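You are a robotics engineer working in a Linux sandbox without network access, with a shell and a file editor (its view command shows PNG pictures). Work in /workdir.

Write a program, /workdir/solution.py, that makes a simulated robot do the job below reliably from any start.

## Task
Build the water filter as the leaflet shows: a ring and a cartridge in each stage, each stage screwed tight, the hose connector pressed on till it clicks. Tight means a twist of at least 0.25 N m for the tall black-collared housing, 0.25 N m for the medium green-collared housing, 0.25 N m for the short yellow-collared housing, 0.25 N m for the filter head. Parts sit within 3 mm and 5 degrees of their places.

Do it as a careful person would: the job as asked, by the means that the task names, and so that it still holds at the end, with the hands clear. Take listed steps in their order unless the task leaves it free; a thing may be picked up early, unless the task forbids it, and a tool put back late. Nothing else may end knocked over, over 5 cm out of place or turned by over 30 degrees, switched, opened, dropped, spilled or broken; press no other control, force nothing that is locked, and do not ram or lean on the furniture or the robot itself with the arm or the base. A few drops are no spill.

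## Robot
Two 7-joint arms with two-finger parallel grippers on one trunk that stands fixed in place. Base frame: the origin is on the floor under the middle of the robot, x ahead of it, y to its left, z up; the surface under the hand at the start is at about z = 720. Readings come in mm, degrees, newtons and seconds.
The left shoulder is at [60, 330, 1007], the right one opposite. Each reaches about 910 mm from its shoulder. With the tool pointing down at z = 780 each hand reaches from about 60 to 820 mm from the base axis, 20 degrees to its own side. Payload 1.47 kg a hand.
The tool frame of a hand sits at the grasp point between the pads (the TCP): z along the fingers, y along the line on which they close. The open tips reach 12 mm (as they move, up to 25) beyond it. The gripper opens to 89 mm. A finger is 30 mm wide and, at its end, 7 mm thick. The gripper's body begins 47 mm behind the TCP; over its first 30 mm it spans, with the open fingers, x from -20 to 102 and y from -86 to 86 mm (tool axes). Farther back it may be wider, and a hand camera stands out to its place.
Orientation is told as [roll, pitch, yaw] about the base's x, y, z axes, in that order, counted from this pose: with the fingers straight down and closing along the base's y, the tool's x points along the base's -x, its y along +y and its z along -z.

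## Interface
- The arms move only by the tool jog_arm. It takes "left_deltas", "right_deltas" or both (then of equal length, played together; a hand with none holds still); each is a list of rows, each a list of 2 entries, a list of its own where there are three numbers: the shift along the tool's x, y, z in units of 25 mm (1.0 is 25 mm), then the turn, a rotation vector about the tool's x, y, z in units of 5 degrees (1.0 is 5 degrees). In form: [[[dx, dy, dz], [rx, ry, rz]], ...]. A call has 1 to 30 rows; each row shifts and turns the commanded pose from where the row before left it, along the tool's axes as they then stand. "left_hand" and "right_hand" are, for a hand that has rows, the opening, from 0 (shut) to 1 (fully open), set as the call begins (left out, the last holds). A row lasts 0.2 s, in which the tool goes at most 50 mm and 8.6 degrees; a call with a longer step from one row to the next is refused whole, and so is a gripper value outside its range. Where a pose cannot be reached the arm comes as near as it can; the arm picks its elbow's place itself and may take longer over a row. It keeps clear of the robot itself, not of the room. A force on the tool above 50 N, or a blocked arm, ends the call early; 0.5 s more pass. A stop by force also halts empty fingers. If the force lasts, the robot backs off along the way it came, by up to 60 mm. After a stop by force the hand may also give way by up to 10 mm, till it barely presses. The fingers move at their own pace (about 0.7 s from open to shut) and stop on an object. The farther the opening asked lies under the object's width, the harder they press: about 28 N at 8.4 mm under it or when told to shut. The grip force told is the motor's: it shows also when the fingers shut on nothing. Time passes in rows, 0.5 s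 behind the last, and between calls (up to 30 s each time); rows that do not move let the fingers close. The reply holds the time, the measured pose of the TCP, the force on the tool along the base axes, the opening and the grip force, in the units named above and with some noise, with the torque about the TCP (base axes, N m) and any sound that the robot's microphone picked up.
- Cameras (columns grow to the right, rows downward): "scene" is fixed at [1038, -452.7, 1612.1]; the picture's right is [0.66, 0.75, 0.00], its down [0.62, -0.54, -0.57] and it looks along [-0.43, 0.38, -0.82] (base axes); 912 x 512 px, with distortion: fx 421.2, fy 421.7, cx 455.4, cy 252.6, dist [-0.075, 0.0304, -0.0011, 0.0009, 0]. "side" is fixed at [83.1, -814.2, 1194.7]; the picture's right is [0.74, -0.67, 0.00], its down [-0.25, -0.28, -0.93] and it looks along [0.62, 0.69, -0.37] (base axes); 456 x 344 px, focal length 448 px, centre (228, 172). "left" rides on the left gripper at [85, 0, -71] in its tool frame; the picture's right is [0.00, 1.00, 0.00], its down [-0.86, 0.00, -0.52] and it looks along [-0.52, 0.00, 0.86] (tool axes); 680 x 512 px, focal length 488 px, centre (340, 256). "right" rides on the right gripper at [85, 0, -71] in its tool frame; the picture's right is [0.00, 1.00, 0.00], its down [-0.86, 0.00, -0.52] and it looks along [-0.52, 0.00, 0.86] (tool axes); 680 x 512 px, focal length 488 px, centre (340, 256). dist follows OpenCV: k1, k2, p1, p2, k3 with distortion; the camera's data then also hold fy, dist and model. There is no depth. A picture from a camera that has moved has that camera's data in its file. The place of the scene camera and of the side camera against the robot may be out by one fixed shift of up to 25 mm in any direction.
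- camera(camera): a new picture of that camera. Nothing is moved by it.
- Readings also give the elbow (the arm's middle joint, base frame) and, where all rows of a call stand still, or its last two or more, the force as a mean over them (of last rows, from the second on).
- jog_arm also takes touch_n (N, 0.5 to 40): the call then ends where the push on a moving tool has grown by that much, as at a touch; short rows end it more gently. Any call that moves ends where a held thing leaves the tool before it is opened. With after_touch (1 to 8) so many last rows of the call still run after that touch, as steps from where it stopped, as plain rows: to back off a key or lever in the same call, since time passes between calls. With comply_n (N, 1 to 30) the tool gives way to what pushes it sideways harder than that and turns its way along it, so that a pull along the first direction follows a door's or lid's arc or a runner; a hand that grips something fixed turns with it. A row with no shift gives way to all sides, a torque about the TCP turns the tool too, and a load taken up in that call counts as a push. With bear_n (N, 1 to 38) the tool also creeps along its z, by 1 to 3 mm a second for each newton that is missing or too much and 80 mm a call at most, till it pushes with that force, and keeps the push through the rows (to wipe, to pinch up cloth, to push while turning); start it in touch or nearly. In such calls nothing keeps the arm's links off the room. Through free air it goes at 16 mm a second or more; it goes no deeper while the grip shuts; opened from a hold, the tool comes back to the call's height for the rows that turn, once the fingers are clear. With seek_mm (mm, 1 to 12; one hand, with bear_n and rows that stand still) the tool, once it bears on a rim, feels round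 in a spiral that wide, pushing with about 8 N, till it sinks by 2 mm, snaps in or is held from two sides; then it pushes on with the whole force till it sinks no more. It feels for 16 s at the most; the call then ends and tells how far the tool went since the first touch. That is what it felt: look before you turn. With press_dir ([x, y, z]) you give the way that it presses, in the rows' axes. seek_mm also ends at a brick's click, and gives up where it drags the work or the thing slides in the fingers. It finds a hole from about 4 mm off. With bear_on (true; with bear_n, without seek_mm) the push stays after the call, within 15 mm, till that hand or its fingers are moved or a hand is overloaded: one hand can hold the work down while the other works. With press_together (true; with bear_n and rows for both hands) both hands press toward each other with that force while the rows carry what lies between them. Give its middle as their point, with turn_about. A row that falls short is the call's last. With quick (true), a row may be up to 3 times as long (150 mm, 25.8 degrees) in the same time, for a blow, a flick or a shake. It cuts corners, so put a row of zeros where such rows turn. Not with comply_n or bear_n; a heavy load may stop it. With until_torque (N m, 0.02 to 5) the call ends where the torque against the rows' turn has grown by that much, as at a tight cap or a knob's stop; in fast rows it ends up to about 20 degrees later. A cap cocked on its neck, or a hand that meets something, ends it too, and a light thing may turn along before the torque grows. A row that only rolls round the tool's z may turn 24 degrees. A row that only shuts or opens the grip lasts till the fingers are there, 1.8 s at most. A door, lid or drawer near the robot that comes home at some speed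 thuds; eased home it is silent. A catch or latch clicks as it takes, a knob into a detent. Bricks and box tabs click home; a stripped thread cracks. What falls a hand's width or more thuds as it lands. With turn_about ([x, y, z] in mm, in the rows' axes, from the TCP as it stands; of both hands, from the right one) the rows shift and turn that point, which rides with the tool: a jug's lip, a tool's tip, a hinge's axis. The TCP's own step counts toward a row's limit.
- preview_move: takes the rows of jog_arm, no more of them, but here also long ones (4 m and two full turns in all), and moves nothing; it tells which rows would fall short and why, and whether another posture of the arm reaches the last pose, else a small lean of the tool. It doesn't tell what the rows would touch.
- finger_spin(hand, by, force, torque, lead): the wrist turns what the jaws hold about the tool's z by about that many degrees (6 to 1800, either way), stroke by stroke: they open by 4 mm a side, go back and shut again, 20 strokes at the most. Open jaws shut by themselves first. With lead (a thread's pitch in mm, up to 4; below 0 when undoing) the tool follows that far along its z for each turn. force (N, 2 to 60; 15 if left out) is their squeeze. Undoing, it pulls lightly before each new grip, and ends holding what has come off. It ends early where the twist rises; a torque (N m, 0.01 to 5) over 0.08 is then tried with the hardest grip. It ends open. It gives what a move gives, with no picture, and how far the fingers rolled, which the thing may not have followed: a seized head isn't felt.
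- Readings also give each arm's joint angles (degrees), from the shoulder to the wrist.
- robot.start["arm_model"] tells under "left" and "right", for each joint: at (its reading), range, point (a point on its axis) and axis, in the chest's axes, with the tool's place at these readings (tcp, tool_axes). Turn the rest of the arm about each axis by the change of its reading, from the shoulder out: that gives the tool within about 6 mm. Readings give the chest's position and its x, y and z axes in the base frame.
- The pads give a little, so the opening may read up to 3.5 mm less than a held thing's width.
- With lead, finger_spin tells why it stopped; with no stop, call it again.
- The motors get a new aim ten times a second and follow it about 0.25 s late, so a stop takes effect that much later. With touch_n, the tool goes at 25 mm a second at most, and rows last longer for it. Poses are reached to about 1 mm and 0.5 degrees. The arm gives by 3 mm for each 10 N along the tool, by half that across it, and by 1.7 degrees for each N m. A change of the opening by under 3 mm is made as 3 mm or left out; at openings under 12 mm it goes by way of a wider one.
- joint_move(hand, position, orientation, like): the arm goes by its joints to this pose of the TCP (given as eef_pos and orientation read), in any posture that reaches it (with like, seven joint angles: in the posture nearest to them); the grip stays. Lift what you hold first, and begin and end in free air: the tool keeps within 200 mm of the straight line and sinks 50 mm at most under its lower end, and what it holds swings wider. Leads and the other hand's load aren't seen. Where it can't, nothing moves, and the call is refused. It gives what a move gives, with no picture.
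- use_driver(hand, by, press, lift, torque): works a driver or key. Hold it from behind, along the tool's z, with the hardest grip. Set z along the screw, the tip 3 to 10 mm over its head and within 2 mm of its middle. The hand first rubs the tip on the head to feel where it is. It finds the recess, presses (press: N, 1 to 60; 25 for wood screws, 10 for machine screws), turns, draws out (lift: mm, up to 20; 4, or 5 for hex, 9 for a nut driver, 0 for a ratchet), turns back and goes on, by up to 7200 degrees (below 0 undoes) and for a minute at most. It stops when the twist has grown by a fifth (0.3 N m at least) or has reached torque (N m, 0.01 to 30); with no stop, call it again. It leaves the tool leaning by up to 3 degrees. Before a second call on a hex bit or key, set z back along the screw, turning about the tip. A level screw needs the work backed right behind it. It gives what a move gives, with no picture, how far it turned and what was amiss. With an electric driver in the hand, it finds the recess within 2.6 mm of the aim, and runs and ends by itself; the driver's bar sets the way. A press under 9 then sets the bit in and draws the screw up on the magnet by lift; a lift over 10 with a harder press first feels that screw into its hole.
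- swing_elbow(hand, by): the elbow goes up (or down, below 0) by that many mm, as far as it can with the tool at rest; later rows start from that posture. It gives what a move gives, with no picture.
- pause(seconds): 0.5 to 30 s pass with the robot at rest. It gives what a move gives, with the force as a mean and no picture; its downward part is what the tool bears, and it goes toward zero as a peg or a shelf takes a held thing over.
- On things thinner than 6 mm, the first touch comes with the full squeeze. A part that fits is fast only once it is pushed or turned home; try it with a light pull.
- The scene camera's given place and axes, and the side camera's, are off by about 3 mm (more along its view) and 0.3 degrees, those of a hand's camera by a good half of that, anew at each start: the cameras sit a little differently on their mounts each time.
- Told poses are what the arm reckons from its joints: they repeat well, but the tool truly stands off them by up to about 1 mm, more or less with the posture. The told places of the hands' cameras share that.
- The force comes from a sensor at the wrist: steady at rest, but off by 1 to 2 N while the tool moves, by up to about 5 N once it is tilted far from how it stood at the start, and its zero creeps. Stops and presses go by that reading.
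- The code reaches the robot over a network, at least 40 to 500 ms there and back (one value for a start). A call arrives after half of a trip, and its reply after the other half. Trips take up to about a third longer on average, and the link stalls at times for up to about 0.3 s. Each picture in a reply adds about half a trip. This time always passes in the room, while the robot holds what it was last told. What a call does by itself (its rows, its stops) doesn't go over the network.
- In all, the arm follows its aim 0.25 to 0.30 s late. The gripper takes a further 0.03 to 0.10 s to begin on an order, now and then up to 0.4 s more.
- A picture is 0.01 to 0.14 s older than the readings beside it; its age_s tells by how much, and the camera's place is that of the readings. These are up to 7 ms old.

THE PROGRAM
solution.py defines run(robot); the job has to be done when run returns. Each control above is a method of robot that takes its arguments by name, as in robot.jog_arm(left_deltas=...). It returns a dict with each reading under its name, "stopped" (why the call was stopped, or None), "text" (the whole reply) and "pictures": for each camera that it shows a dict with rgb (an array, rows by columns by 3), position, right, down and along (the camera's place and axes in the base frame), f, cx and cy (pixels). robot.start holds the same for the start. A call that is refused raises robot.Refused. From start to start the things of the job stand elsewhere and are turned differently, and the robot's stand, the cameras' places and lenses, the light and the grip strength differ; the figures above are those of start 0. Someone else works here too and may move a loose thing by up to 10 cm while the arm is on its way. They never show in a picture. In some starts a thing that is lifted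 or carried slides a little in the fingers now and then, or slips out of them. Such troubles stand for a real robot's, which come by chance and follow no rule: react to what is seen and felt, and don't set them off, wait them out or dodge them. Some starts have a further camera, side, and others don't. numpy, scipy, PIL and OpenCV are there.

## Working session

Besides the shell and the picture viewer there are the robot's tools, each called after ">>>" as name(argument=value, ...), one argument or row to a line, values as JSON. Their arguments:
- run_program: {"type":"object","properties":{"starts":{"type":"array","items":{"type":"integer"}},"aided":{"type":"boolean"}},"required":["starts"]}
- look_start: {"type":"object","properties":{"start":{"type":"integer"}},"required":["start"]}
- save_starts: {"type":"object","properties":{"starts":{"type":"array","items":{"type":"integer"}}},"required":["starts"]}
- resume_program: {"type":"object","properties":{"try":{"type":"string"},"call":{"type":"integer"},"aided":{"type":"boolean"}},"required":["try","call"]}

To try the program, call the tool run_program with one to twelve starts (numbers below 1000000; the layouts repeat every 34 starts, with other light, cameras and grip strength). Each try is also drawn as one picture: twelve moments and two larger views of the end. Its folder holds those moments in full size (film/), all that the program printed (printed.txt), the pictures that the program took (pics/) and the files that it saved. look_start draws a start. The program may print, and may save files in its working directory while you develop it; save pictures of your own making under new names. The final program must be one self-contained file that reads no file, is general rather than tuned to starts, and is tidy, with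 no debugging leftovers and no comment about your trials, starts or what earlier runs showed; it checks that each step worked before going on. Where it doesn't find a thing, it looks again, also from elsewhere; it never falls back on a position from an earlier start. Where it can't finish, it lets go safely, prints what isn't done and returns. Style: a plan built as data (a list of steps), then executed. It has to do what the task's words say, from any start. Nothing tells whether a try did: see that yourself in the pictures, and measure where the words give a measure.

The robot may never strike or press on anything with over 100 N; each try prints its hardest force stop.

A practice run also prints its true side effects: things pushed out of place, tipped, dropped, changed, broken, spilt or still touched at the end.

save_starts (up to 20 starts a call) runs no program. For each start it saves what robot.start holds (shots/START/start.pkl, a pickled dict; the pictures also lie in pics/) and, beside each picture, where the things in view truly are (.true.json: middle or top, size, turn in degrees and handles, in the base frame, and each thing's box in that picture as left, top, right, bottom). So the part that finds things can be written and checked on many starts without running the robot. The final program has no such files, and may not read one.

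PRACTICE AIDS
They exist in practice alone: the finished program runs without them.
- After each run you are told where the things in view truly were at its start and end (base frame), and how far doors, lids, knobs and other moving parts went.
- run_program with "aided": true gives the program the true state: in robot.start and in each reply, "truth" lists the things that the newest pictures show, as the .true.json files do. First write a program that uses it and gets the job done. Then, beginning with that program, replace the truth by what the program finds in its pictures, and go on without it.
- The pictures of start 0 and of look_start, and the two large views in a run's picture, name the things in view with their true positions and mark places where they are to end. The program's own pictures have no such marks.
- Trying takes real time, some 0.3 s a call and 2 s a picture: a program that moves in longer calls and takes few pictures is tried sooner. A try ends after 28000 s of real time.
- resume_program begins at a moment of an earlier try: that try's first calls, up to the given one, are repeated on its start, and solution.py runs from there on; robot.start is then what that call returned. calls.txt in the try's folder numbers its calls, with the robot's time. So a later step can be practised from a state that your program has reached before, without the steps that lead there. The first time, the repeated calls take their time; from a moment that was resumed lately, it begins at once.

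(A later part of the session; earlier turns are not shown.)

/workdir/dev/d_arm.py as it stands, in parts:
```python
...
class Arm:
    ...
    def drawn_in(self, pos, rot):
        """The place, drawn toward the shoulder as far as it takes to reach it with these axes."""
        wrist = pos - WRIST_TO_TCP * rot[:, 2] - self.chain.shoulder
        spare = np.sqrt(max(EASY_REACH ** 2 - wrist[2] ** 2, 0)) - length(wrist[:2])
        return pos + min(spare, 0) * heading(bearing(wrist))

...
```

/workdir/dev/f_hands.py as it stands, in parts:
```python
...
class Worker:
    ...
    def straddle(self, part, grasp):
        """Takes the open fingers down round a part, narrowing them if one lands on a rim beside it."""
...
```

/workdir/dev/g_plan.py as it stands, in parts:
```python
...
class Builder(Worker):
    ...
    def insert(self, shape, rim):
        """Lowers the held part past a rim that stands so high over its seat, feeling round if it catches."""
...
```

>>> run_program(
  starts=[18,20,19,4,9,10,24,29,30,31,33,27],
  aided=true,
)

```text
start 18: the program ran to its end; ended at 1546 s after 901 calls; force stops 0; side effects: none; picture: runs/018_start18/film.png
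truly, at the start (base frame, mm): filter foot middle [709.0, 75.0, 752.0], turned 93.0 degrees; sealing ring middle [664.0, -150.0, 739.0], turned -90.0 degrees; carbon cartridge middle [800.0, -75.0, 753.0], turned -90.0 degrees; sealing ring middle [664.0, -228.0, 739.0], turned -90.0 degrees; zeolite cartridge middle [730.0, -75.0, 749.0], turned -90.0 degrees; sealing ring middle [742.0, -150.0, 739.0], turned -90.0 degrees; felt cartridge middle [660.0, -75.0, 745.0], turned -90.0 degrees; sealing ring middle [742.0, -228.0, 739.0], turned -90.0 degrees; mesh cartridge middle [808.0, -150.0, 739.0], turned -90.0 degrees; tall black-collared housing middle [774.0, 311.0, 757.0], turned -92.0 degrees; medium green-collared housing middle [771.0, 219.0, 753.0], turned -92.0 degrees; short yellow-collared housing middle [652.0, 333.0, 749.0], turned 179.0 degrees; filter head middle [667.0, 223.0, 747.0], turned -92.0 degrees; hose connector middle [871.0, -225.0, 734.0], turned -29.0 degrees; blue t-shirt middle [563.0, -456.0, 765.0], its own corners (two of the hem, then the upper outer ends) [[663.0, -500.0, 722.0], [630.0, -481.0, 721.0], [660.0, -416.0, 750.0], [660.0, -431.0, 724.0]], the middle of its top edge [505.0, -434.0, 798.0], 12% lying open; cartridge board middle [730.0, -155.0, 728.0], turned -90.0 degrees
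truly, at the end (base frame, mm): filter foot middle [470.0, 70.0, 752.0], turned 75.0 degrees; sealing ring middle [469.0, 71.0, 774.0], turned -93.0 degrees; carbon cartridge middle [469.0, 71.0, 801.0], turned -107.0 degrees; sealing ring middle [470.0, 69.0, 831.0], turned -37.0 degrees; zeolite cartridge middle [470.0, 70.0, 854.0], turned -59.0 degrees; sealing ring middle [469.0, 70.0, 881.0], turned -100.0 degrees; felt cartridge middle [469.0, 70.0, 900.0], turned -103.0 degrees; sealing ring middle [470.0, 70.0, 922.0], turned -33.0 degrees; mesh cartridge middle [469.0, 70.0, 935.0], turned -126.0 degrees; tall black-collared housing middle [470.0, 70.0, 809.0], turned -160.0 degrees; medium green-collared housing middle [470.0, 70.0, 862.0], turned -130.0 degrees; short yellow-collared housing middle [470.0, 70.0, 908.0], turned 122.0 degrees; filter head middle [470.0, 70.0, 947.0], turned -142.0 degrees; hose connector middle [470.0, 70.0, 976.0], turned 104.0 degrees; blue t-shirt middle [563.0, -456.0, 765.0], its own corners (two of the hem, then the upper outer ends) [[663.0, -500.0, 722.0], [630.0, -481.0, 721.0], [660.0, -416.0, 750.0], [660.0, -431.0, 724.0]], the middle of its top edge [505.0, -434.0, 798.0], 12% lying open

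start 20: the program ran to its end; ended at 1694 s after 807 calls; force stops 0; side effects: none; picture: runs/018_start20/film.png
truly, at the start (base frame, mm): filter foot middle [632.0, 34.0, 752.0], turned -82.0 degrees; sealing ring middle [558.0, -202.0, 739.0], turned -92.0 degrees; carbon cartridge middle [692.0, -118.0, 753.0], turned 67.0 degrees; sealing ring middle [555.0, -280.0, 739.0], turned -92.0 degrees; zeolite cartridge middle [627.0, -129.0, 749.0], turned -92.0 degrees; sealing ring middle [636.0, -205.0, 739.0], turned -92.0 degrees; felt cartridge middle [557.0, -127.0, 745.0], turned -92.0 degrees; sealing ring middle [633.0, -283.0, 739.0], turned -92.0 degrees; mesh cartridge middle [702.0, -207.0, 739.0], turned -92.0 degrees; tall black-collared housing middle [711.0, 274.0, 751.0], turned 16.0 degrees; medium green-collared housing middle [683.0, 183.0, 753.0], turned -89.0 degrees; short yellow-collared housing middle [600.0, 298.0, 749.0], turned -33.0 degrees; filter head middle [552.0, 195.0, 747.0], turned 122.0 degrees; hose connector middle [797.0, -245.0, 733.0], turned -165.0 degrees; green housing tray middle [631.0, 229.0, 728.0], turned -89.0 degrees; cartridge board middle [624.0, -209.0, 728.0], turned -92.0 degrees
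truly, at the end (base frame, mm): filter foot middle [401.0, 36.0, 752.0], turned -125.0 degrees; sealing ring middle [401.0, 35.0, 774.0], turned -91.0 degrees; carbon cartridge middle [401.0, 35.0, 801.0], turned 73.0 degrees; sealing ring middle [401.0, 36.0, 831.0], turned -36.0 degrees; zeolite cartridge middle [401.0, 36.0, 854.0], turned -90.0 degrees; sealing ring middle [401.0, 36.0, 881.0], turned -98.0 degrees; felt cartridge middle [401.0, 36.0, 900.0], turned -65.0 degrees; sealing ring middle [401.0, 35.0, 922.0], turned -36.0 degrees; mesh cartridge middle [400.0, 36.0, 935.0], turned -95.0 degrees; tall black-collared housing middle [401.0, 36.0, 809.0], turned 56.0 degrees; medium green-collared housing middle [401.0, 36.0, 862.0], turned -159.0 degrees; short yellow-collared housing middle [401.0, 36.0, 908.0], turned -104.0 degrees; filter head middle [401.0, 36.0, 947.0], turned 43.0 degrees; hose connector middle [401.0, 36.0, 976.0], turned -60.0 degrees; blue t-shirt middle [463.0, -506.0, 765.0], its own corners (two of the hem, then the upper outer ends) [[563.0, -550.0, 722.0], [530.0, -531.0, 721.0], [560.0, -466.0, 750.0], [560.0, -481.0, 724.0]], the middle of its top edge [405.0, -484.0, 798.0], 12% lying open; green housing tray middle [631.0, 229.0, 728.0], turned -89.0 degrees

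start 19: the program ran to its end; ended at 1444 s after 788 calls; force stops 0; side effects: none; picture: runs/018_start19/film.png
truly, at the start (base frame, mm): filter foot middle [638.0, -43.0, 752.0], turned -84.0 degrees; sealing ring middle [558.0, -259.0, 739.0], turned -88.0 degrees; carbon cartridge middle [664.0, -172.0, 753.0], turned 173.0 degrees; sealing ring middle [561.0, -337.0, 739.0], turned -88.0 degrees; zeolite cartridge middle [615.0, -190.0, 749.0], turned 89.0 degrees; sealing ring middle [636.0, -256.0, 739.0], turned -88.0 degrees; felt cartridge middle [551.0, -184.0, 745.0], turned -88.0 degrees; sealing ring middle [639.0, -334.0, 739.0], turned -88.0 degrees; mesh cartridge middle [702.0, -254.0, 739.0], turned -88.0 degrees; tall black-collared housing middle [662.0, 208.0, 751.0], turned -119.0 degrees; medium green-collared housing middle [679.0, 104.0, 753.0], turned -90.0 degrees; short yellow-collared housing middle [548.0, 187.0, 749.0], turned 49.0 degrees; filter head middle [548.0, 83.0, 747.0], turned -89.0 degrees; hose connector middle [753.0, -343.0, 735.0], turned 71.0 degrees; cartridge board middle [624.0, -262.0, 728.0], turned -88.0 degrees; green housing tray middle [627.0, 150.0, 728.0], turned -90.0 degrees
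truly, at the end (base frame, mm): filter foot middle [399.0, -20.0, 752.0], turned -83.0 degrees; sealing ring middle [398.0, -20.0, 774.0], turned -37.0 degrees; carbon cartridge middle [399.0, -20.0, 801.0], turned 174.0 degrees; sealing ring middle [400.0, -21.0, 831.0], turned -36.0 degrees; zeolite cartridge middle [399.0, -20.0, 854.0], turned 86.0 degrees; sealing ring middle [399.0, -21.0, 881.0], turned -40.0 degrees; felt cartridge middle [399.0, -20.0, 900.0], turned -92.0 degrees; sealing ring middle [399.0, -20.0, 922.0], turned -41.0 degrees; mesh cartridge middle [399.0, -19.0, 935.0], turned -91.0 degrees; tall black-collared housing middle [399.0, -20.0, 809.0], turned -29.0 degrees; medium green-collared housing middle [399.0, -20.0, 862.0], turned -163.0 degrees; short yellow-collared housing middle [399.0, -20.0, 908.0], turned -26.0 degrees; filter head middle [399.0, -20.0, 947.0], turned -157.0 degrees; hose connector middle [399.0, -20.0, 976.0], turned 51.0 degrees; blue t-shirt middle [463.0, -556.0, 765.0], its own corners (two of the hem, then the upper outer ends) [[563.0, -600.0, 722.0], [530.0, -581.0, 721.0], [560.0, -516.0, 750.0], [560.0, -531.0, 724.0]], the middle of its top edge [405.0, -534.0, 798.0], 12% lying open; cartridge board middle [624.0, -262.0, 728.0], turned -88.0 degrees

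start 4: the program ran to its end; ended at 1766 s after 834 calls; force stops 0; side effects: none; picture: runs/018_start4/film.png
truly, at the start (base frame, mm): filter foot middle [702.0, 85.0, 752.0], turned -86.0 degrees; sealing ring middle [614.0, -150.0, 739.0], turned -90.0 degrees; carbon cartridge middle [750.0, -75.0, 753.0], turned -90.0 degrees; sealing ring middle [614.0, -228.0, 739.0], turned -90.0 degrees; zeolite cartridge middle [670.0, -70.0, 749.0], turned 141.0 degrees; sealing ring middle [692.0, -150.0, 739.0], turned -90.0 degrees; felt cartridge middle [610.0, -75.0, 745.0], turned -90.0 degrees; sealing ring middle [692.0, -228.0, 739.0], turned -90.0 degrees; mesh cartridge middle [771.0, -166.0, 739.0], turned -18.0 degrees; tall black-collared housing middle [687.0, 330.0, 751.0], turned 98.0 degrees; medium green-collared housing middle [737.0, 224.0, 753.0], turned -156.0 degrees; short yellow-collared housing middle [601.0, 321.0, 749.0], turned 37.0 degrees; filter head middle [628.0, 234.0, 747.0], turned -90.0 degrees; hose connector middle [779.0, -359.0, 734.0], turned 103.0 degrees; cartridge board middle [680.0, -155.0, 728.0], turned -90.0 degrees; blue t-shirt middle [513.0, -456.0, 765.0], its own corners (two of the hem, then the upper outer ends) [[613.0, -500.0, 722.0], [580.0, -481.0, 721.0], [610.0, -416.0, 750.0], [610.0, -431.0, 724.0]], the middle of its top edge [455.0, -434.0, 798.0], 12% lying open
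truly, at the end (base frame, mm): filter foot middle [448.0, 69.0, 752.0], turned -107.0 degrees; sealing ring middle [447.0, 70.0, 774.0], turned -98.0 degrees; carbon cartridge middle [448.0, 69.0, 801.0], turned -75.0 degrees; sealing ring middle [447.0, 70.0, 831.0], turned -27.0 degrees; zeolite cartridge middle [448.0, 69.0, 854.0], turned 144.0 degrees; sealing ring middle [448.0, 69.0, 881.0], turned -40.0 degrees; felt cartridge middle [447.0, 69.0, 900.0], turned -88.0 degrees; sealing ring middle [448.0, 70.0, 922.0], turned -35.0 degrees; mesh cartridge middle [447.0, 70.0, 935.0], turned 9.0 degrees; tall black-collared housing middle [448.0, 69.0, 809.0], turned -120.0 degrees; medium green-collared housing middle [448.0, 69.0, 862.0], turned 144.0 degrees; short yellow-collared housing middle [448.0, 69.0, 908.0], turned -26.0 degrees; filter head middle [448.0, 69.0, 947.0], turned -147.0 degrees; hose connector middle [448.0, 69.0, 976.0], turned -37.0 degrees; blue t-shirt middle [513.0, -456.0, 765.0], its own corners (two of the hem, then the upper outer ends) [[613.0, -500.0, 722.0], [580.0, -481.0, 721.0], [610.0, -416.0, 750.0], [610.0, -431.0, 724.0]], the middle of its top edge [455.0, -434.0, 798.0], 12% lying open; green housing tray middle [680.0, 280.0, 728.0], turned -90.0 degrees

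start 9: the program ran to its end; ended at 1412 s after 739 calls; force stops 0; side effects: none; picture: runs/018_start9/film.png
truly, at the start (base frame, mm): filter foot middle [694.0, -39.0, 752.0], turned -92.0 degrees; sealing ring middle [614.0, -250.0, 739.0], turned -90.0 degrees; carbon cartridge middle [750.0, -175.0, 753.0], turned -90.0 degrees; sealing ring middle [614.0, -328.0, 739.0], turned -90.0 degrees; zeolite cartridge middle [680.0, -175.0, 749.0], turned -90.0 degrees; sealing ring middle [692.0, -250.0, 739.0], turned -90.0 degrees; felt cartridge middle [610.0, -175.0, 745.0], turned -90.0 degrees; sealing ring middle [692.0, -328.0, 739.0], turned -90.0 degrees; mesh cartridge middle [758.0, -250.0, 739.0], turned -90.0 degrees; tall black-collared housing middle [710.0, 219.0, 757.0], turned -93.0 degrees; medium green-collared housing middle [706.0, 127.0, 753.0], turned -93.0 degrees; short yellow-collared housing middle [606.0, 223.0, 749.0], turned -93.0 degrees; filter head middle [606.0, 150.0, 747.0], turned -105.0 degrees; hose connector middle [833.0, -391.0, 734.0], turned 163.0 degrees; blue t-shirt middle [513.0, -556.0, 765.0], its own corners (two of the hem, then the upper outer ends) [[613.0, -600.0, 722.0], [580.0, -581.0, 721.0], [610.0, -516.0, 750.0], [610.0, -531.0, 724.0]], the middle of its top edge [455.0, -534.0, 798.0], 12% lying open
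truly, at the end (base frame, mm): filter foot middle [450.0, -20.0, 752.0], turned -97.0 degrees; sealing ring middle [450.0, -21.0, 774.0], turned -40.0 degrees; carbon cartridge middle [449.0, -19.0, 801.0], turned -92.0 degrees; sealing ring middle [449.0, -20.0, 831.0], turned -43.0 degrees; zeolite cartridge middle [450.0, -20.0, 854.0], turned -96.0 degrees; sealing ring middle [450.0, -19.0, 881.0], turned -45.0 degrees; felt cartridge middle [450.0, -20.0, 900.0], turned -96.0 degrees; sealing ring middle [449.0, -20.0, 922.0], turned -43.0 degrees; mesh cartridge middle [450.0, -20.0, 935.0], turned -98.0 degrees; tall black-collared housing middle [450.0, -20.0, 809.0], turned -159.0 degrees; medium green-collared housing middle [450.0, -20.0, 862.0], turned -162.0 degrees; short yellow-collared housing middle [450.0, -20.0, 908.0], turned -162.0 degrees; filter head middle [450.0, -20.0, 947.0], turned -168.0 degrees; hose connector middle [450.0, -19.0, 976.0], turned 1.0 degrees; blue t-shirt middle [513.0, -556.0, 765.0], its own corners (two of the hem, then the upper outer ends) [[613.0, -600.0, 722.0], [580.0, -581.0, 721.0], [610.0, -516.0, 750.0], [610.0, -531.0, 724.0]], the middle of its top edge [455.0, -534.0, 798.0], 12% lying open

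start 10: the program ran to its end; ended at 1466 s after 808 calls; force stops 0; side effects: none; picture: runs/018_start10/film.png
truly, at the start (base frame, mm): filter foot middle [719.0, 15.0, 752.0], turned -95.0 degrees; sealing ring middle [614.0, -200.0, 739.0], turned -90.0 degrees; carbon cartridge middle [750.0, -125.0, 753.0], turned -90.0 degrees; sealing ring middle [614.0, -278.0, 739.0], turned -90.0 degrees; zeolite cartridge middle [695.0, -123.0, 749.0], turned -99.0 degrees; sealing ring middle [692.0, -200.0, 739.0], turned -90.0 degrees; felt cartridge middle [633.0, -118.0, 745.0], turned 68.0 degrees; sealing ring middle [692.0, -278.0, 739.0], turned -90.0 degrees; mesh cartridge middle [774.0, -229.0, 739.0], turned -11.0 degrees; tall black-collared housing middle [717.0, 272.0, 757.0], turned -92.0 degrees; medium green-collared housing middle [696.0, 158.0, 753.0], turned 134.0 degrees; short yellow-collared housing middle [613.0, 275.0, 749.0], turned -92.0 degrees; filter head middle [611.0, 183.0, 747.0], turned -92.0 degrees; hose connector middle [777.0, -292.0, 743.0], turned 43.0 degrees; green housing tray middle [664.0, 227.0, 728.0], turned -92.0 degrees; cartridge board middle [680.0, -205.0, 728.0], turned -90.0 degrees
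truly, at the end (base frame, mm): filter foot middle [461.0, 15.0, 752.0], turned -113.0 degrees; sealing ring middle [461.0, 15.0, 774.0], turned -98.0 degrees; carbon cartridge middle [461.0, 16.0, 801.0], turned -71.0 degrees; sealing ring middle [461.0, 14.0, 831.0], turned -41.0 degrees; zeolite cartridge middle [461.0, 15.0, 854.0], turned -104.0 degrees; sealing ring middle [461.0, 14.0, 881.0], turned -48.0 degrees; felt cartridge middle [461.0, 15.0, 900.0], turned 60.0 degrees; sealing ring middle [461.0, 15.0, 922.0], turned -51.0 degrees; mesh cartridge middle [460.0, 16.0, 935.0], turned -5.0 degrees; tall black-collared housing middle [461.0, 15.0, 809.0], turned -155.0 degrees; medium green-collared housing middle [461.0, 15.0, 862.0], turned 64.0 degrees; short yellow-collared housing middle [461.0, 15.0, 908.0], turned -166.0 degrees; filter head middle [461.0, 15.0, 947.0], turned -161.0 degrees; hose connector middle [461.0, 15.0, 976.0], turned -17.0 degrees; blue t-shirt middle [513.0, -506.0, 765.0], its own corners (two of the hem, then the upper outer ends) [[613.0, -550.0, 722.0], [580.0, -531.0, 721.0], [610.0, -466.0, 750.0], [610.0, -481.0, 724.0]], the middle of its top edge [455.0, -484.0, 798.0], 12% lying open

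start 24: the program ran to its end; ended at 299 s after 160 calls; force stops 0; side effects: none; picture: runs/018_start24/film.png
truly, at the start (base frame, mm): filter foot middle [616.0, 65.0, 752.0], turned 100.0 degrees; sealing ring middle [562.0, -148.0, 739.0], turned -89.0 degrees; carbon cartridge middle [675.0, -67.0, 753.0], turned 0.0 degrees; sealing ring middle [563.0, -226.0, 739.0], turned -89.0 degrees; zeolite cartridge middle [627.0, -72.0, 749.0], turned -89.0 degrees; sealing ring middle [640.0, -146.0, 739.0], turned -89.0 degrees; felt cartridge middle [557.0, -73.0, 745.0], turned -89.0 degrees; sealing ring middle [641.0, -224.0, 739.0], turned -89.0 degrees; mesh cartridge middle [746.0, -193.0, 736.0], turned 96.0 degrees; tall black-collared housing middle [695.0, 338.0, 751.0], turned -116.0 degrees; medium green-collared housing middle [682.0, 234.0, 753.0], turned -90.0 degrees; short yellow-collared housing middle [578.0, 326.0, 749.0], turned -90.0 degrees; filter head middle [578.0, 234.0, 747.0], turned -90.0 degrees; hose connector middle [740.0, -241.0, 743.0], turned 38.0 degrees; blue t-shirt middle [463.0, -456.0, 765.0], its own corners (two of the hem, then the upper outer ends) [[563.0, -500.0, 722.0], [530.0, -481.0, 721.0], [560.0, -416.0, 750.0], [560.0, -431.0, 724.0]], the middle of its top edge [405.0, -434.0, 798.0], 12% lying open; green housing tray middle [630.0, 280.0, 728.0], turned -90.0 degrees
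truly, at the end (base frame, mm): filter foot middle [406.0, 65.0, 752.0], turned 98.0 degrees; sealing ring middle [457.0, 56.0, 751.0], turned -120.0 degrees; carbon cartridge middle [675.0, -67.0, 753.0], turned 0.0 degrees; sealing ring middle [563.0, -226.0, 739.0], turned -89.0 degrees; zeolite cartridge middle [627.0, -72.0, 749.0], turned -89.0 degrees; sealing ring middle [640.0, -146.0, 739.0], turned -89.0 degrees; felt cartridge middle [557.0, -73.0, 745.0], turned -89.0 degrees; sealing ring middle [641.0, -224.0, 739.0], turned -89.0 degrees; mesh cartridge middle [746.0, -193.0, 736.0], turned 96.0 degrees; tall black-collared housing middle [695.0, 338.0, 751.0], turned -116.0 degrees; medium green-collared housing middle [682.0, 234.0, 753.0], turned -90.0 degrees; short yellow-collared housing middle [578.0, 326.0, 749.0], turned -90.0 degrees; filter head middle [578.0, 234.0, 747.0], turned -90.0 degrees; hose connector middle [738.0, -239.0, 743.0], turned 124.0 degrees; blue t-shirt middle [463.0, -456.0, 765.0], its own corners (two of the hem, then the upper outer ends) [[563.0, -500.0, 722.0], [530.0, -481.0, 721.0], [560.0, -416.0, 750.0], [560.0, -431.0, 724.0]], the middle of its top edge [405.0, -434.0, 798.0], 12% lying open; green housing tray middle [630.0, 280.0, 728.0], turned -90.0 degrees

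start 29: the program ran to its end; ended at 1595 s after 839 calls; force stops 0; side effects: none; picture: runs/018_start29/film.png
truly, at the start (base frame, mm): filter foot middle [663.0, 116.0, 752.0], turned 114.0 degrees; sealing ring middle [614.0, -117.0, 739.0], turned -93.0 degrees; carbon cartridge middle [740.0, -40.0, 753.0], turned 38.0 degrees; sealing ring middle [609.0, -195.0, 739.0], turned -93.0 degrees; zeolite cartridge middle [684.0, -46.0, 749.0], turned -93.0 degrees; sealing ring middle [692.0, -122.0, 739.0], turned -93.0 degrees; felt cartridge middle [614.0, -42.0, 745.0], turned -93.0 degrees; sealing ring middle [687.0, -199.0, 739.0], turned -93.0 degrees; mesh cartridge middle [757.0, -126.0, 739.0], turned -93.0 degrees; tall black-collared housing middle [698.0, 375.0, 751.0], turned -69.0 degrees; medium green-collared housing middle [723.0, 262.0, 753.0], turned 4.0 degrees; short yellow-collared housing middle [628.0, 376.0, 749.0], turned -90.0 degrees; filter head middle [636.0, 261.0, 747.0], turned -167.0 degrees; hose connector middle [848.0, -188.0, 734.0], turned -153.0 degrees; blue t-shirt middle [513.0, -406.0, 765.0], its own corners (two of the hem, then the upper outer ends) [[613.0, -450.0, 722.0], [580.0, -431.0, 721.0], [610.0, -366.0, 750.0], [610.0, -381.0, 724.0]], the middle of its top edge [455.0, -384.0, 798.0], 12% lying open; green housing tray middle [680.0, 330.0, 728.0], turned -90.0 degrees
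truly, at the end (base frame, mm): filter foot middle [459.0, 69.0, 752.0], turned 97.0 degrees; sealing ring middle [459.0, 70.0, 774.0], turned -115.0 degrees; carbon cartridge middle [459.0, 69.0, 801.0], turned 113.0 degrees; sealing ring middle [459.0, 70.0, 831.0], turned -38.0 degrees; zeolite cartridge middle [459.0, 70.0, 854.0], turned -92.0 degrees; sealing ring middle [459.0, 69.0, 881.0], turned -43.0 degrees; felt cartridge middle [458.0, 70.0, 900.0], turned -101.0 degrees; sealing ring middle [459.0, 69.0, 922.0], turned -43.0 degrees; mesh cartridge middle [458.0, 69.0, 935.0], turned -86.0 degrees; tall black-collared housing middle [459.0, 69.0, 809.0], turned -138.0 degrees; medium green-collared housing middle [459.0, 69.0, 862.0], turned -58.0 degrees; short yellow-collared housing middle [459.0, 69.0, 908.0], turned -154.0 degrees; filter head middle [459.0, 69.0, 947.0], turned 120.0 degrees; hose connector middle [459.0, 69.0, 976.0], turned -83.0 degrees; blue t-shirt middle [513.0, -406.0, 765.0], its own corners (two of the hem, then the upper outer ends) [[613.0, -450.0, 722.0], [580.0, -431.0, 721.0], [610.0, -366.0, 750.0], [610.0, -381.0, 724.0]], the middle of its top edge [455.0, -384.0, 798.0], 12% lying open; green housing tray middle [680.0, 330.0, 728.0], turned -90.0 degrees

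start 30: the program ran to its end; ended at 1540 s after 889 calls; force stops 0; side effects: none; picture: runs/018_start30/film.png
truly, at the start (base frame, mm): filter foot middle [699.0, 76.0, 752.0], turned -88.0 degrees; sealing ring middle [614.0, -150.0, 739.0], turned -90.0 degrees; carbon cartridge middle [750.0, -75.0, 753.0], turned -90.0 degrees; sealing ring middle [614.0, -228.0, 739.0], turned -90.0 degrees; zeolite cartridge middle [680.0, -75.0, 749.0], turned -90.0 degrees; sealing ring middle [692.0, -150.0, 739.0], turned -90.0 degrees; felt cartridge middle [610.0, -75.0, 745.0], turned -90.0 degrees; sealing ring middle [692.0, -228.0, 739.0], turned -90.0 degrees; mesh cartridge middle [758.0, -150.0, 739.0], turned -90.0 degrees; tall black-collared housing middle [716.0, 323.0, 751.0], turned 102.0 degrees; medium green-collared housing middle [721.0, 211.0, 753.0], turned 119.0 degrees; short yellow-collared housing middle [628.0, 326.0, 749.0], turned -90.0 degrees; filter head middle [605.0, 251.0, 747.0], turned 19.0 degrees; hose connector middle [754.0, -198.0, 743.0], turned 159.0 degrees; cartridge board middle [680.0, -155.0, 728.0], turned -90.0 degrees; blue t-shirt middle [513.0, -456.0, 765.0], its own corners (two of the hem, then the upper outer ends) [[613.0, -500.0, 722.0], [580.0, -481.0, 721.0], [610.0, -416.0, 750.0], [610.0, -431.0, 724.0]], the middle of its top edge [455.0, -434.0, 798.0], 12% lying open
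truly, at the end (base frame, mm): filter foot middle [456.0, 71.0, 752.0], turned -106.0 degrees; sealing ring middle [455.0, 71.0, 774.0], turned -105.0 degrees; carbon cartridge middle [455.0, 71.0, 801.0], turned -85.0 degrees; sealing ring middle [456.0, 70.0, 831.0], turned -35.0 degrees; zeolite cartridge middle [456.0, 71.0, 854.0], turned -87.0 degrees; sealing ring middle [456.0, 70.0, 881.0], turned -38.0 degrees; felt cartridge middle [456.0, 71.0, 900.0], turned -91.0 degrees; sealing ring middle [456.0, 71.0, 922.0], turned -37.0 degrees; mesh cartridge middle [455.0, 71.0, 935.0], turned -23.0 degrees; tall black-collared housing middle [456.0, 71.0, 809.0], turned -80.0 degrees; medium green-collared housing middle [456.0, 71.0, 862.0], turned 59.0 degrees; short yellow-collared housing middle [456.0, 71.0, 908.0], turned -153.0 degrees; filter head middle [456.0, 71.0, 947.0], turned -37.0 degrees; hose connector middle [456.0, 71.0, 976.0], turned -130.0 degrees; blue t-shirt middle [513.0, -456.0, 765.0], its own corners (two of the hem, then the upper outer ends) [[613.0, -500.0, 722.0], [580.0, -481.0, 721.0], [610.0, -416.0, 750.0], [610.0, -431.0, 724.0]], the middle of its top edge [455.0, -434.0, 798.0], 12% lying open; green housing tray middle [680.0, 280.0, 728.0], turned -90.0 degrees

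start 31: the program ran to its end; ended at 635 s after 342 calls; force stops 0; side effects: none; picture: runs/018_start31/film.png
truly, at the start (base frame, mm): filter foot middle [690.0, 177.0, 752.0], turned -95.0 degrees; sealing ring middle [614.0, -50.0, 739.0], turned -90.0 degrees; carbon cartridge middle [750.0, 25.0, 753.0], turned -90.0 degrees; sealing ring middle [614.0, -128.0, 739.0], turned -90.0 degrees; zeolite cartridge middle [680.0, 25.0, 749.0], turned -90.0 degrees; sealing ring middle [692.0, -50.0, 739.0], turned -90.0 degrees; felt cartridge middle [630.0, 43.0, 745.0], turned 13.0 degrees; sealing ring middle [692.0, -128.0, 739.0], turned -90.0 degrees; mesh cartridge middle [799.0, -55.0, 735.0], turned -33.0 degrees; tall black-collared housing middle [745.0, 421.0, 751.0], turned 21.0 degrees; medium green-collared housing middle [732.0, 340.0, 753.0], turned -86.0 degrees; short yellow-collared housing middle [639.0, 420.0, 749.0], turned -4.0 degrees; filter head middle [615.0, 313.0, 747.0], turned -101.0 degrees; hose connector middle [789.0, -120.0, 743.0], turned 40.0 degrees; cartridge board middle [680.0, -55.0, 728.0], turned -90.0 degrees; green housing tray middle [677.0, 382.0, 728.0], turned -86.0 degrees
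truly, at the end (base frame, mm): filter foot middle [463.0, 70.0, 752.0], turned -115.0 degrees; sealing ring middle [463.0, 70.0, 774.0], turned -110.0 degrees; carbon cartridge middle [463.0, 70.0, 801.0], turned -39.0 degrees; sealing ring middle [614.0, -128.0, 739.0], turned -90.0 degrees; zeolite cartridge middle [680.0, 25.0, 749.0], turned -90.0 degrees; sealing ring middle [692.0, -50.0, 739.0], turned -90.0 degrees; felt cartridge middle [630.0, 43.0, 745.0], turned 13.0 degrees; sealing ring middle [692.0, -128.0, 739.0], turned -90.0 degrees; mesh cartridge middle [799.0, -55.0, 735.0], turned -33.0 degrees; tall black-collared housing middle [749.0, 420.0, 751.0], turned -15.0 degrees; medium green-collared housing middle [463.0, 70.0, 812.0], turned -139.0 degrees; short yellow-collared housing middle [639.0, 420.0, 749.0], turned -4.0 degrees; filter head middle [615.0, 313.0, 747.0], turned -101.0 degrees; hose connector middle [787.0, -118.0, 743.0], turned 129.0 degrees; blue t-shirt middle [513.0, -356.0, 765.0], its own corners (two of the hem, then the upper outer ends) [[613.0, -400.0, 722.0], [580.0, -381.0, 721.0], [610.0, -316.0, 750.0], [610.0, -331.0, 724.0]], the middle of its top edge [455.0, -334.0, 798.0], 12% lying open; green housing tray middle [677.0, 382.0, 728.0], turned -86.0 degrees

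start 33: the program ran to its end; ended at 496 s after 284 calls; force stops 0; side effects: none; picture: runs/018_start33/film.png
truly, at the start (base frame, mm): filter foot middle [642.0, 129.0, 752.0], turned -101.0 degrees; sealing ring middle [564.0, -100.0, 739.0], turned -90.0 degrees; carbon cartridge middle [689.0, -23.0, 753.0], turned -98.0 degrees; sealing ring middle [564.0, -178.0, 739.0], turned -90.0 degrees; zeolite cartridge middle [628.0, -9.0, 749.0], turned -24.0 degrees; sealing ring middle [642.0, -100.0, 739.0], turned -90.0 degrees; felt cartridge middle [560.0, -25.0, 745.0], turned -90.0 degrees; sealing ring middle [642.0, -178.0, 739.0], turned -90.0 degrees; mesh cartridge middle [708.0, -100.0, 739.0], turned -90.0 degrees; tall black-collared housing middle [677.0, 380.0, 751.0], turned -160.0 degrees; medium green-collared housing middle [669.0, 266.0, 753.0], turned -5.0 degrees; short yellow-collared housing middle [569.0, 394.0, 749.0], turned -15.0 degrees; filter head middle [582.0, 280.0, 747.0], turned -90.0 degrees; hose connector middle [808.0, -211.0, 733.0], turned 178.0 degrees; green housing tray middle [634.0, 326.0, 728.0], turned -90.0 degrees; cartridge board middle [630.0, -105.0, 728.0], turned -90.0 degrees
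truly, at the end (base frame, mm): filter foot middle [410.0, 69.0, 752.0], turned -121.0 degrees; sealing ring middle [410.0, 69.0, 774.0], turned -100.0 degrees; carbon cartridge middle [410.0, 69.0, 801.0], turned -99.0 degrees; sealing ring middle [565.0, -180.0, 739.0], turned -90.0 degrees; zeolite cartridge middle [628.0, -11.0, 749.0], turned -23.0 degrees; sealing ring middle [642.0, -102.0, 739.0], turned -90.0 degrees; felt cartridge middle [560.0, -27.0, 745.0], turned -90.0 degrees; sealing ring middle [643.0, -180.0, 739.0], turned -90.0 degrees; mesh cartridge middle [708.0, -101.0, 739.0], turned -90.0 degrees; tall black-collared housing middle [645.0, 386.0, 752.0], turned 169.0 degrees; medium green-collared housing middle [411.0, 69.0, 812.0], turned -40.0 degrees; short yellow-collared housing middle [569.0, 394.0, 749.0], turned -15.0 degrees; filter head middle [582.0, 280.0, 747.0], turned -90.0 degrees; hose connector middle [808.0, -211.0, 733.0], turned 178.0 degrees; blue t-shirt middle [464.0, -406.0, 765.0], its own corners (two of the hem, then the upper outer ends) [[563.0, -450.0, 722.0], [530.0, -431.0, 721.0], [560.0, -366.0, 750.0], [561.0, -381.0, 724.0]], the middle of its top edge [405.0, -384.0, 798.0], 12% lying open; green housing tray middle [634.0, 326.0, 728.0], turned -90.0 degrees

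start 27: the program ran to its end; ended at 1463 s after 792 calls; force stops 0; side effects: none; picture: runs/018_start27/film.png
truly, at the start (base frame, mm): filter foot middle [624.0, 71.0, 752.0], turned -102.0 degrees; sealing ring middle [558.0, -150.0, 739.0], turned -94.0 degrees; carbon cartridge middle [699.0, -85.0, 753.0], turned -94.0 degrees; sealing ring middle [553.0, -228.0, 739.0], turned -94.0 degrees; zeolite cartridge middle [629.0, -80.0, 749.0], turned -94.0 degrees; sealing ring middle [636.0, -156.0, 739.0], turned -94.0 degrees; felt cartridge middle [561.0, -58.0, 745.0], turned 78.0 degrees; sealing ring middle [630.0, -233.0, 739.0], turned -94.0 degrees; mesh cartridge middle [702.0, -160.0, 739.0], turned -94.0 degrees; tall black-collared housing middle [696.0, 332.0, 751.0], turned 61.0 degrees; medium green-collared housing middle [682.0, 234.0, 753.0], turned -90.0 degrees; short yellow-collared housing middle [584.0, 349.0, 749.0], turned 11.0 degrees; filter head middle [578.0, 234.0, 747.0], turned -90.0 degrees; hose connector middle [802.0, -241.0, 734.0], turned -173.0 degrees; blue t-shirt middle [463.0, -456.0, 765.0], its own corners (two of the hem, then the upper outer ends) [[563.0, -500.0, 722.0], [530.0, -481.0, 721.0], [560.0, -416.0, 750.0], [560.0, -431.0, 724.0]], the middle of its top edge [405.0, -434.0, 798.0], 12% lying open; green housing tray middle [630.0, 280.0, 728.0], turned -90.0 degrees
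truly, at the end (base frame, mm): filter foot middle [396.0, 67.0, 752.0], turned -126.0 degrees; sealing ring middle [397.0, 67.0, 774.0], turned -110.0 degrees; carbon cartridge middle [396.0, 67.0, 801.0], turned -94.0 degrees; sealing ring middle [397.0, 67.0, 831.0], turned -36.0 degrees; zeolite cartridge middle [396.0, 67.0, 854.0], turned -99.0 degrees; sealing ring middle [396.0, 66.0, 881.0], turned -35.0 degrees; felt cartridge middle [396.0, 67.0, 900.0], turned 72.0 degrees; sealing ring middle [397.0, 66.0, 922.0], turned -33.0 degrees; mesh cartridge middle [396.0, 67.0, 935.0], turned -99.0 degrees; tall black-collared housing middle [396.0, 67.0, 809.0], turned -110.0 degrees; medium green-collared housing middle [396.0, 67.0, 862.0], turned -155.0 degrees; short yellow-collared housing middle [396.0, 67.0, 908.0], turned -55.0 degrees; filter head middle [396.0, 67.0, 947.0], turned -147.0 degrees; hose connector middle [396.0, 67.0, 976.0], turned 47.0 degrees; blue t-shirt middle [463.0, -456.0, 765.0], its own corners (two of the hem, then the upper outer ends) [[563.0, -500.0, 722.0], [530.0, -481.0, 721.0], [560.0, -416.0, 750.0], [560.0, -431.0, 724.0]], the middle of its top edge [405.0, -434.0, 798.0], 12% lying open; green housing tray middle [630.0, 280.0, 728.0], turned -90.0 degrees
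```

```bash
cd /workdir
for s in 18 20 19 4 9 10 29 30 27; do echo "== $s"; grep -E "^[a-zA-Z]|narrowing|eased|  !|survey|search" runs/018_start$s/printed.txt | grep -v "'snap'" | cut -c1-230; done
```

```text
== 18
  17   43 survey 14 of 14 conn [ 868 -225  739] t91 s0.43 err[-2.6 -0.1  4.7] T90
 459  806    ! jog_arm {'stopped': 'stopped in row 3 (right hand): the held thing left the tool; the commanded pose is now the measured one'}
lay ring: the right arm was stopped: stopped in row 3 (right hand): the held thing left the tool; the commanded pose is now the measured one
 465  814   search ring [ 746 -148  739] t1 s0.85 err[-0.3  0.1  0.3] T0
 498  863   search felt [684 -87 745] t2 s0.87 err[ 0.8  0.8 -0.1] T0
 689 1181    ! jog_arm {'stopped': 'stopped in row 7 (right hand): the held thing left the tool; the commanded pose is now the measured one', 'heard': 'thud'}
put mesh cartridge: the right arm was stopped: stopped in row 7 (right hand): the held thing left the tool; the commanded pose is now the measured one
 695 1188   search mesh [ 556 -133  731] t2 s0.79 err[-0.1  0.1  0.6] T0
 826 1421    ! jog_arm {'stopped': 'stopped in row 15 (right hand): the held thing left the tool; the commanded pose is now the measured one'}
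press connector: the right arm was stopped: stopped in row 15 (right hand): the held thing left the tool; the commanded pose is now the measured one
 833 1435   search conn [ 568 -256  734] t89 s0.77 err[0.  0.8 0.3] T90
The filter is built.
== 20
  17   49 survey 14 of 14 tall [712 276 749] t89 s0.53 err[ 0.9  1.8 -1.5] T90 conn [ 796 -247  739] t97 s0.37 err[-1.  -1.9  6.2] T98 carb [ 692 -120  758] t3 s0.82 err[-0.4 -1.9  5.3] T0 felt [ 560 -127  739] t1 s0.60 err[ 2.7 -
 399  862    ! jog_arm {'stopped': 'stopped in row 3 (right hand): the held thing left the tool; the commanded pose is now the measured one'}
lay ring: the right arm was stopped: stopped in row 3 (right hand): the held thing left the tool; the commanded pose is now the measured one
 405  873   search ring [ 635 -206  740] t1 s0.87 err[ 1.  -0.4  1.1] T0
 457  969   eased 0.0
 640 1341   eased 0.7
The filter is built.
== 19
  17   44 survey 14 of 14 tall [664 207 753] t90 s0.60 err[ 1.8 -1.4  1.6] T90 conn [ 755 -344  734] t89 s0.67 err[ 1.9 -0.6 -1.1] T88 ring [ 636 -335  740] t17 s0.50 err[-2.9 -1.   1. ] T0
 281  543   search zeol [ 698 -199  750] t1 s0.82 err[-0.7 -0.6  1.3] T0
The filter is built.
== 4
  17   49 survey 14 of 14 foot [698  83 755] t1 s0.74 err[-3.7 -2.2  3.2] T0 tall [685 328 752] t89 s0.64 err[-1.9 -2.4  0.6] T90 conn [ 779 -359  732] t89 s0.65 err[ 0.2 -0.1 -2.2] T90
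The filter is built.
== 9
  17   48 survey 14 of 14 conn [ 836 -395  734] t90 s0.32 err[ 2.9 -3.6 -0.5] T90
The filter is built.
== 10
  17   44 survey 14 of 14 conn [ 777 -291  742] t89 s0.57 err[-0.4  1.2 -1.3] T90
 788 1433   eased 9.5
The filter is built.
== 29
  17   48 survey 14 of 14 tall [699 377 752] t90 s0.74 err[1.  2.2 0.7] T90 conn [ 850 -187  732] t90 s0.52 err[ 1.6  1.1 -2.2] T90
 734 1412   search conn [ 820 -235  734] t90 s0.68 err[-0.9  1.   0.3] T90
 804 1536   eased 12.4
 812 1548   eased 13.0
The filter is built.
== 30
  17   43 survey 14 of 14 tall [719 325 750] t90 s0.71 err[ 2.6  1.9 -1.1] T90 conn [ 757 -197  735] t91 s0.50 err[ 3.1  0.9 -7.5] T90 mesh [ 760 -149  733] t1 s0.76 err[ 2.4  0.6 -6.3] T0 ring [ 617 -228  732] t1 s0.82 err[ 2.6  
 792 1387    ! jog_arm {'stopped': 'stopped in row 6 (right hand): the held thing left the tool; the commanded pose is now the measured one'}
press connector: the right arm was stopped: stopped in row 6 (right hand): the held thing left the tool; the commanded pose is now the measured one
 798 1394   search conn [ 589 -101  742] t91 s0.61 err[-0.3  0.8 -1.1] T90
The filter is built.
== 27
  17   48 survey 14 of 14 tall [695 331 754] t89 s0.44 err[-1.1 -1.4  3.4] T90 conn [ 799 -245  740] t88 s0.39 err[-3.3 -3.9  5.9] T90 ring [ 550 -231  744] t1 s0.86 err[-2.8 -2.8  5.1] T0 ring [ 628 -236  744] t1 s0.77 err[-2.4 -
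  32   97    ! jog_arm {'stopped': 'stopped in row 13 (left hand): the held thing left the tool; the commanded pose is now the measured one'}
set_out foot: the left arm was stopped: stopped in row 13 (left hand): the held thing left the tool; the commanded pose is now the measured one
  38  106   search foot [396  68 754] t1 s0.78 err[0.  0.9 2.2] T0
 769 1422   eased 11.5
The filter is built.
```

```bash
cd /workdir; for s in 31 33; do echo "== $s"; grep survey runs/018_start$s/printed.txt | cut -c1-400; sed -n '/STEP put tall/,$p' runs/018_start$s/printed.txt | head -16 | cut -c1-170; done; echo == 24; sed -n '/STEP lay/,$p' runs/018_start24/printed.txt | head -30 | cut -c1-200
```

```text
== 31
  17   44 survey 14 of 14 foot [691 178 746] t1 s0.64 err[ 1.2  0.7 -5.6] T0 tall [734 342 750] t5 s0.75 err[-10.7 -78.6  -1.3] T90 medi [663 435 749] t84 s0.30 err[-69.   95.1  -4.4] T0 conn [ 788 -123  742] t90 s0.59 err[-1.5 -2.7 -1.1] T90 carb [754  24 748] t3 s0.90 err[ 4.2 -0.6 -5.4] T0 zeol [682  25 743] t1 s0.79 err[ 2.2 -0.5 -5.6] T0 felt [632  43 739] t1 s0.79 err[ 2.1 -0.4 -5.5] T0 mesh
 194  389 STEP put tall housing
 195  395   park [-16.5  -0.6  13.   -0.4   7.2   0.6  -7.5]
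 199  401   seen tall [733 340 750] t2 s0.90 err[-12.4 -80.8  -1.1] T90 0.90 0.79 moved 2.7
 199  401   grasp left top cost 0.0 lean 0 w 42 [0. 0. 1.]
 205  409   last tall [732 340 750] t2 s0.72 err[-12.6 -80.6  -1.1] T90 moved 0.3
 208  416   grip w 42.0 of 42.4 short 0.1 [0.1 0.3 0.6]
 210  418   hold tall [732 342 779] t0 s0.67 err[-17.5 -77.7  27.5] T90 exp tall [733 341 778] t2 s0.90 err[-16.1 -79.1  26.8] T90 d [ 2.  -0.1 -0.8] ang 2.3
 212  424   hold tall [463  28 876] t0 s0.76 err[-286.1 -391.9  124.8] T90 exp tall [463  28 876] t0 s0.67 err[-286.4 -392.1  124.7] T90 d [ 0.2  0.3 -0.1] ang 0.2
 212  424   track 0.79 [-0.1  2. ] foot [463  71 752] t0 s0.00 err[-0.3  0.9  0.5] T0
 218  437   lower [-0.3  0.5 -5. ] F [ 0.2 -0.1  0.1]
 224  445   seen tall [463  71 809] t1 s0.87 err[-286.3 -349.5   57.9] T90 0.84 0.82 moved 6.1
 224  445   track 0.66 [ 0.2 -1.2] foot [463  70 752] t0 s0.00 err[-0.1 -0.3  0.5] T0
 224  445   seat off [-0.2  0.9 -6.1]
put tall housing: the tall housing does not sit in its place
 226  448 STEP put tall housing
 230  453   seen tall [463  70 808] t1 s0.85 err[-286.3 -349.5   57.2] T90 0.83 0.82 moved 0.7
== 33
  17   44 survey 14 of 14 tall [667 264 750] t3 s0.77 err[  -9.8 -116.1   -1.4] T90 medi [672 373 751] t90 s0.29 err[  3.2 106.7  -1.7] T0 conn [ 806 -211  734] t96 s0.52 err[-1.7  0.2  0.7] T97
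 139  267 STEP put tall housing
 140  272   park [ 0.1  0.2 -0.1  0.2 -0.1 -0.5 -0.2]
 144  279   seen tall [668 265 750] t2 s1.00 err[  -8.8 -115.3   -1.2] T90 0.97 0.91 moved 1.3
 144  279   grasp left top cost 0.0 lean 0 w 42 [0. 0. 1.]
 149  285   last tall [668 265 750] t2 s0.79 err[  -9.2 -115.4   -1.2] T90 moved 0.4
 152  291   grip w 42.5 of 42.4 short 0.3 [ 0.  -0.1 -0.5]
 154  293   hold tall [667 266 778] t0 s0.72 err[  21.9 -120.4   25.7] T90 exp tall [668 264 777] t2 s1.00 err[  22.9 -121.5   25.1] T90 d [ 1.6 -0.1 -0.5] ang 1.9
 156  298   hold tall [405  29 875] t0 s0.80 err[-240.1 -357.4  123.2] T90 exp tall [405  29 876] t0 s0.72 err[-240.2 -356.9  123.6] T90 d [-0.5  0.2  0.4] ang 0.4
 156  298   track 0.81 [-0.5  0.4] foot [409  70 752] t0 s0.00 err[-1.1  0.7  0.5] T0
 161  310   lower [ 0.3  0.1 -5.5] F [ 0.1 -0.2 -1.5]
 167  317   seen tall [409  70 808] t1 s0.93 err[-236.3 -316.    56.5] T90 0.89 0.89 moved 6.6
 167  317   track 0.71 [-0.2 -0.8] foot [409  69 752] t0 s0.00 err[-1.3 -0.1  0.5] T0
 167  317   seat off [ 0.   1.1 -6.5]
put tall housing: the tall housing does not sit in its place
 169  321 STEP put tall housing
 173  325   seen tall [409  70 808] t1 s0.93 err[-236.1 -315.9   56.4] T90 0.90 0.87 moved 0.1
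== 24
  84  182 STEP lay ring
  89  195   seen ring [ 563 -148  738] t1 s0.96 err[ 1.1  0.4 -0.5] T0 0.85 0.85 moved 3.6
  89  195   grasp right top cost 1.0 lean 0 w 11 [0. 0. 1.]
  94  201   last ring [ 563 -147  738] t1 s0.76 err[ 0.5  0.8 -0.5] T0 moved 0.7
  98  208   grip w 9.9 of 10.8 short 1.2 [-0.4  0.2  0. ]
 100  209   hold ring [ 562 -148  767] t2 s0.73 err[ 0.8 -0.  -0.4] T0 exp ring [ 563 -147  766] t1 s0.96 err[ 2.1  0.5 -0.6] T0 d [ 1.2 -0.8 -0.2] ang 1.0
 101  213    ! jog_arm {'stopped': 'stopped in row 14 (right hand): the held thing left the tool; the commanded pose is now the measured one'}
lay ring: the right arm was stopped: stopped in row 14 (right hand): the held thing left the tool; the commanded pose is now the measured one
 107  221   search ring [459  52 752] t35 s0.95 err[0.7 0.2 0.5] T35
 107  221 STEP lay ring
 108  226   park [ 1.2 -0.1 -0.9  0.  -0.6 -0.   0.3]
 112  233   seen ring [458  52 751] t34 s1.05 err[ 0.2 -0.2 -0.2] T35 0.97 0.96 moved 1.0
 112  233   grasp left top cost 0.2 lean 34 w 11 [0. 0. 1.]
 117  238   last ring [458  52 751] t34 s0.88 err[ 0.2  0.3 -0.2] T35 moved 0.5
 119  242   short 17.4
lay ring: the fingers met something on their way to the ring
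 121  245 STEP lay ring
 125  249   seen ring [458  53 751] t34 s1.03 err[-0.2 -0.1 -0.3] T35 0.94 0.91 moved 1.1
 125  249   grasp left top cost 0.2 lean 34 w 11 [0. 0. 1.]
 130  255   last ring [458  53 751] t34 s0.82 err[-0.1  0.2 -0.3] T35 moved 0.3
 132  258   short 15.2
lay ring: the fingers met something on their way to the ring
 134  262 STEP lay ring
 138  266   seen ring [457  56 750] t35 s1.02 err[-0.4 -0.3 -0.9] T36 0.90 0.90 moved 3.1
 138  266   grasp left top cost 0.2 lean 35 w 11 [0. 0. 1.]
 143  272   last ring [457  56 750] t35 s0.76 err[-0.5 -0.1 -0.9] T36 moved 0.2
 145  276   short 9.1
lay ring: the fingers met something on their way to the ring
 147  279 STEP lay ring
 151  283   seen ring [457  56 750] t35 s1.03 err[-0.  -0.  -0.6] T36 0.93 0.91 moved 0.6
```

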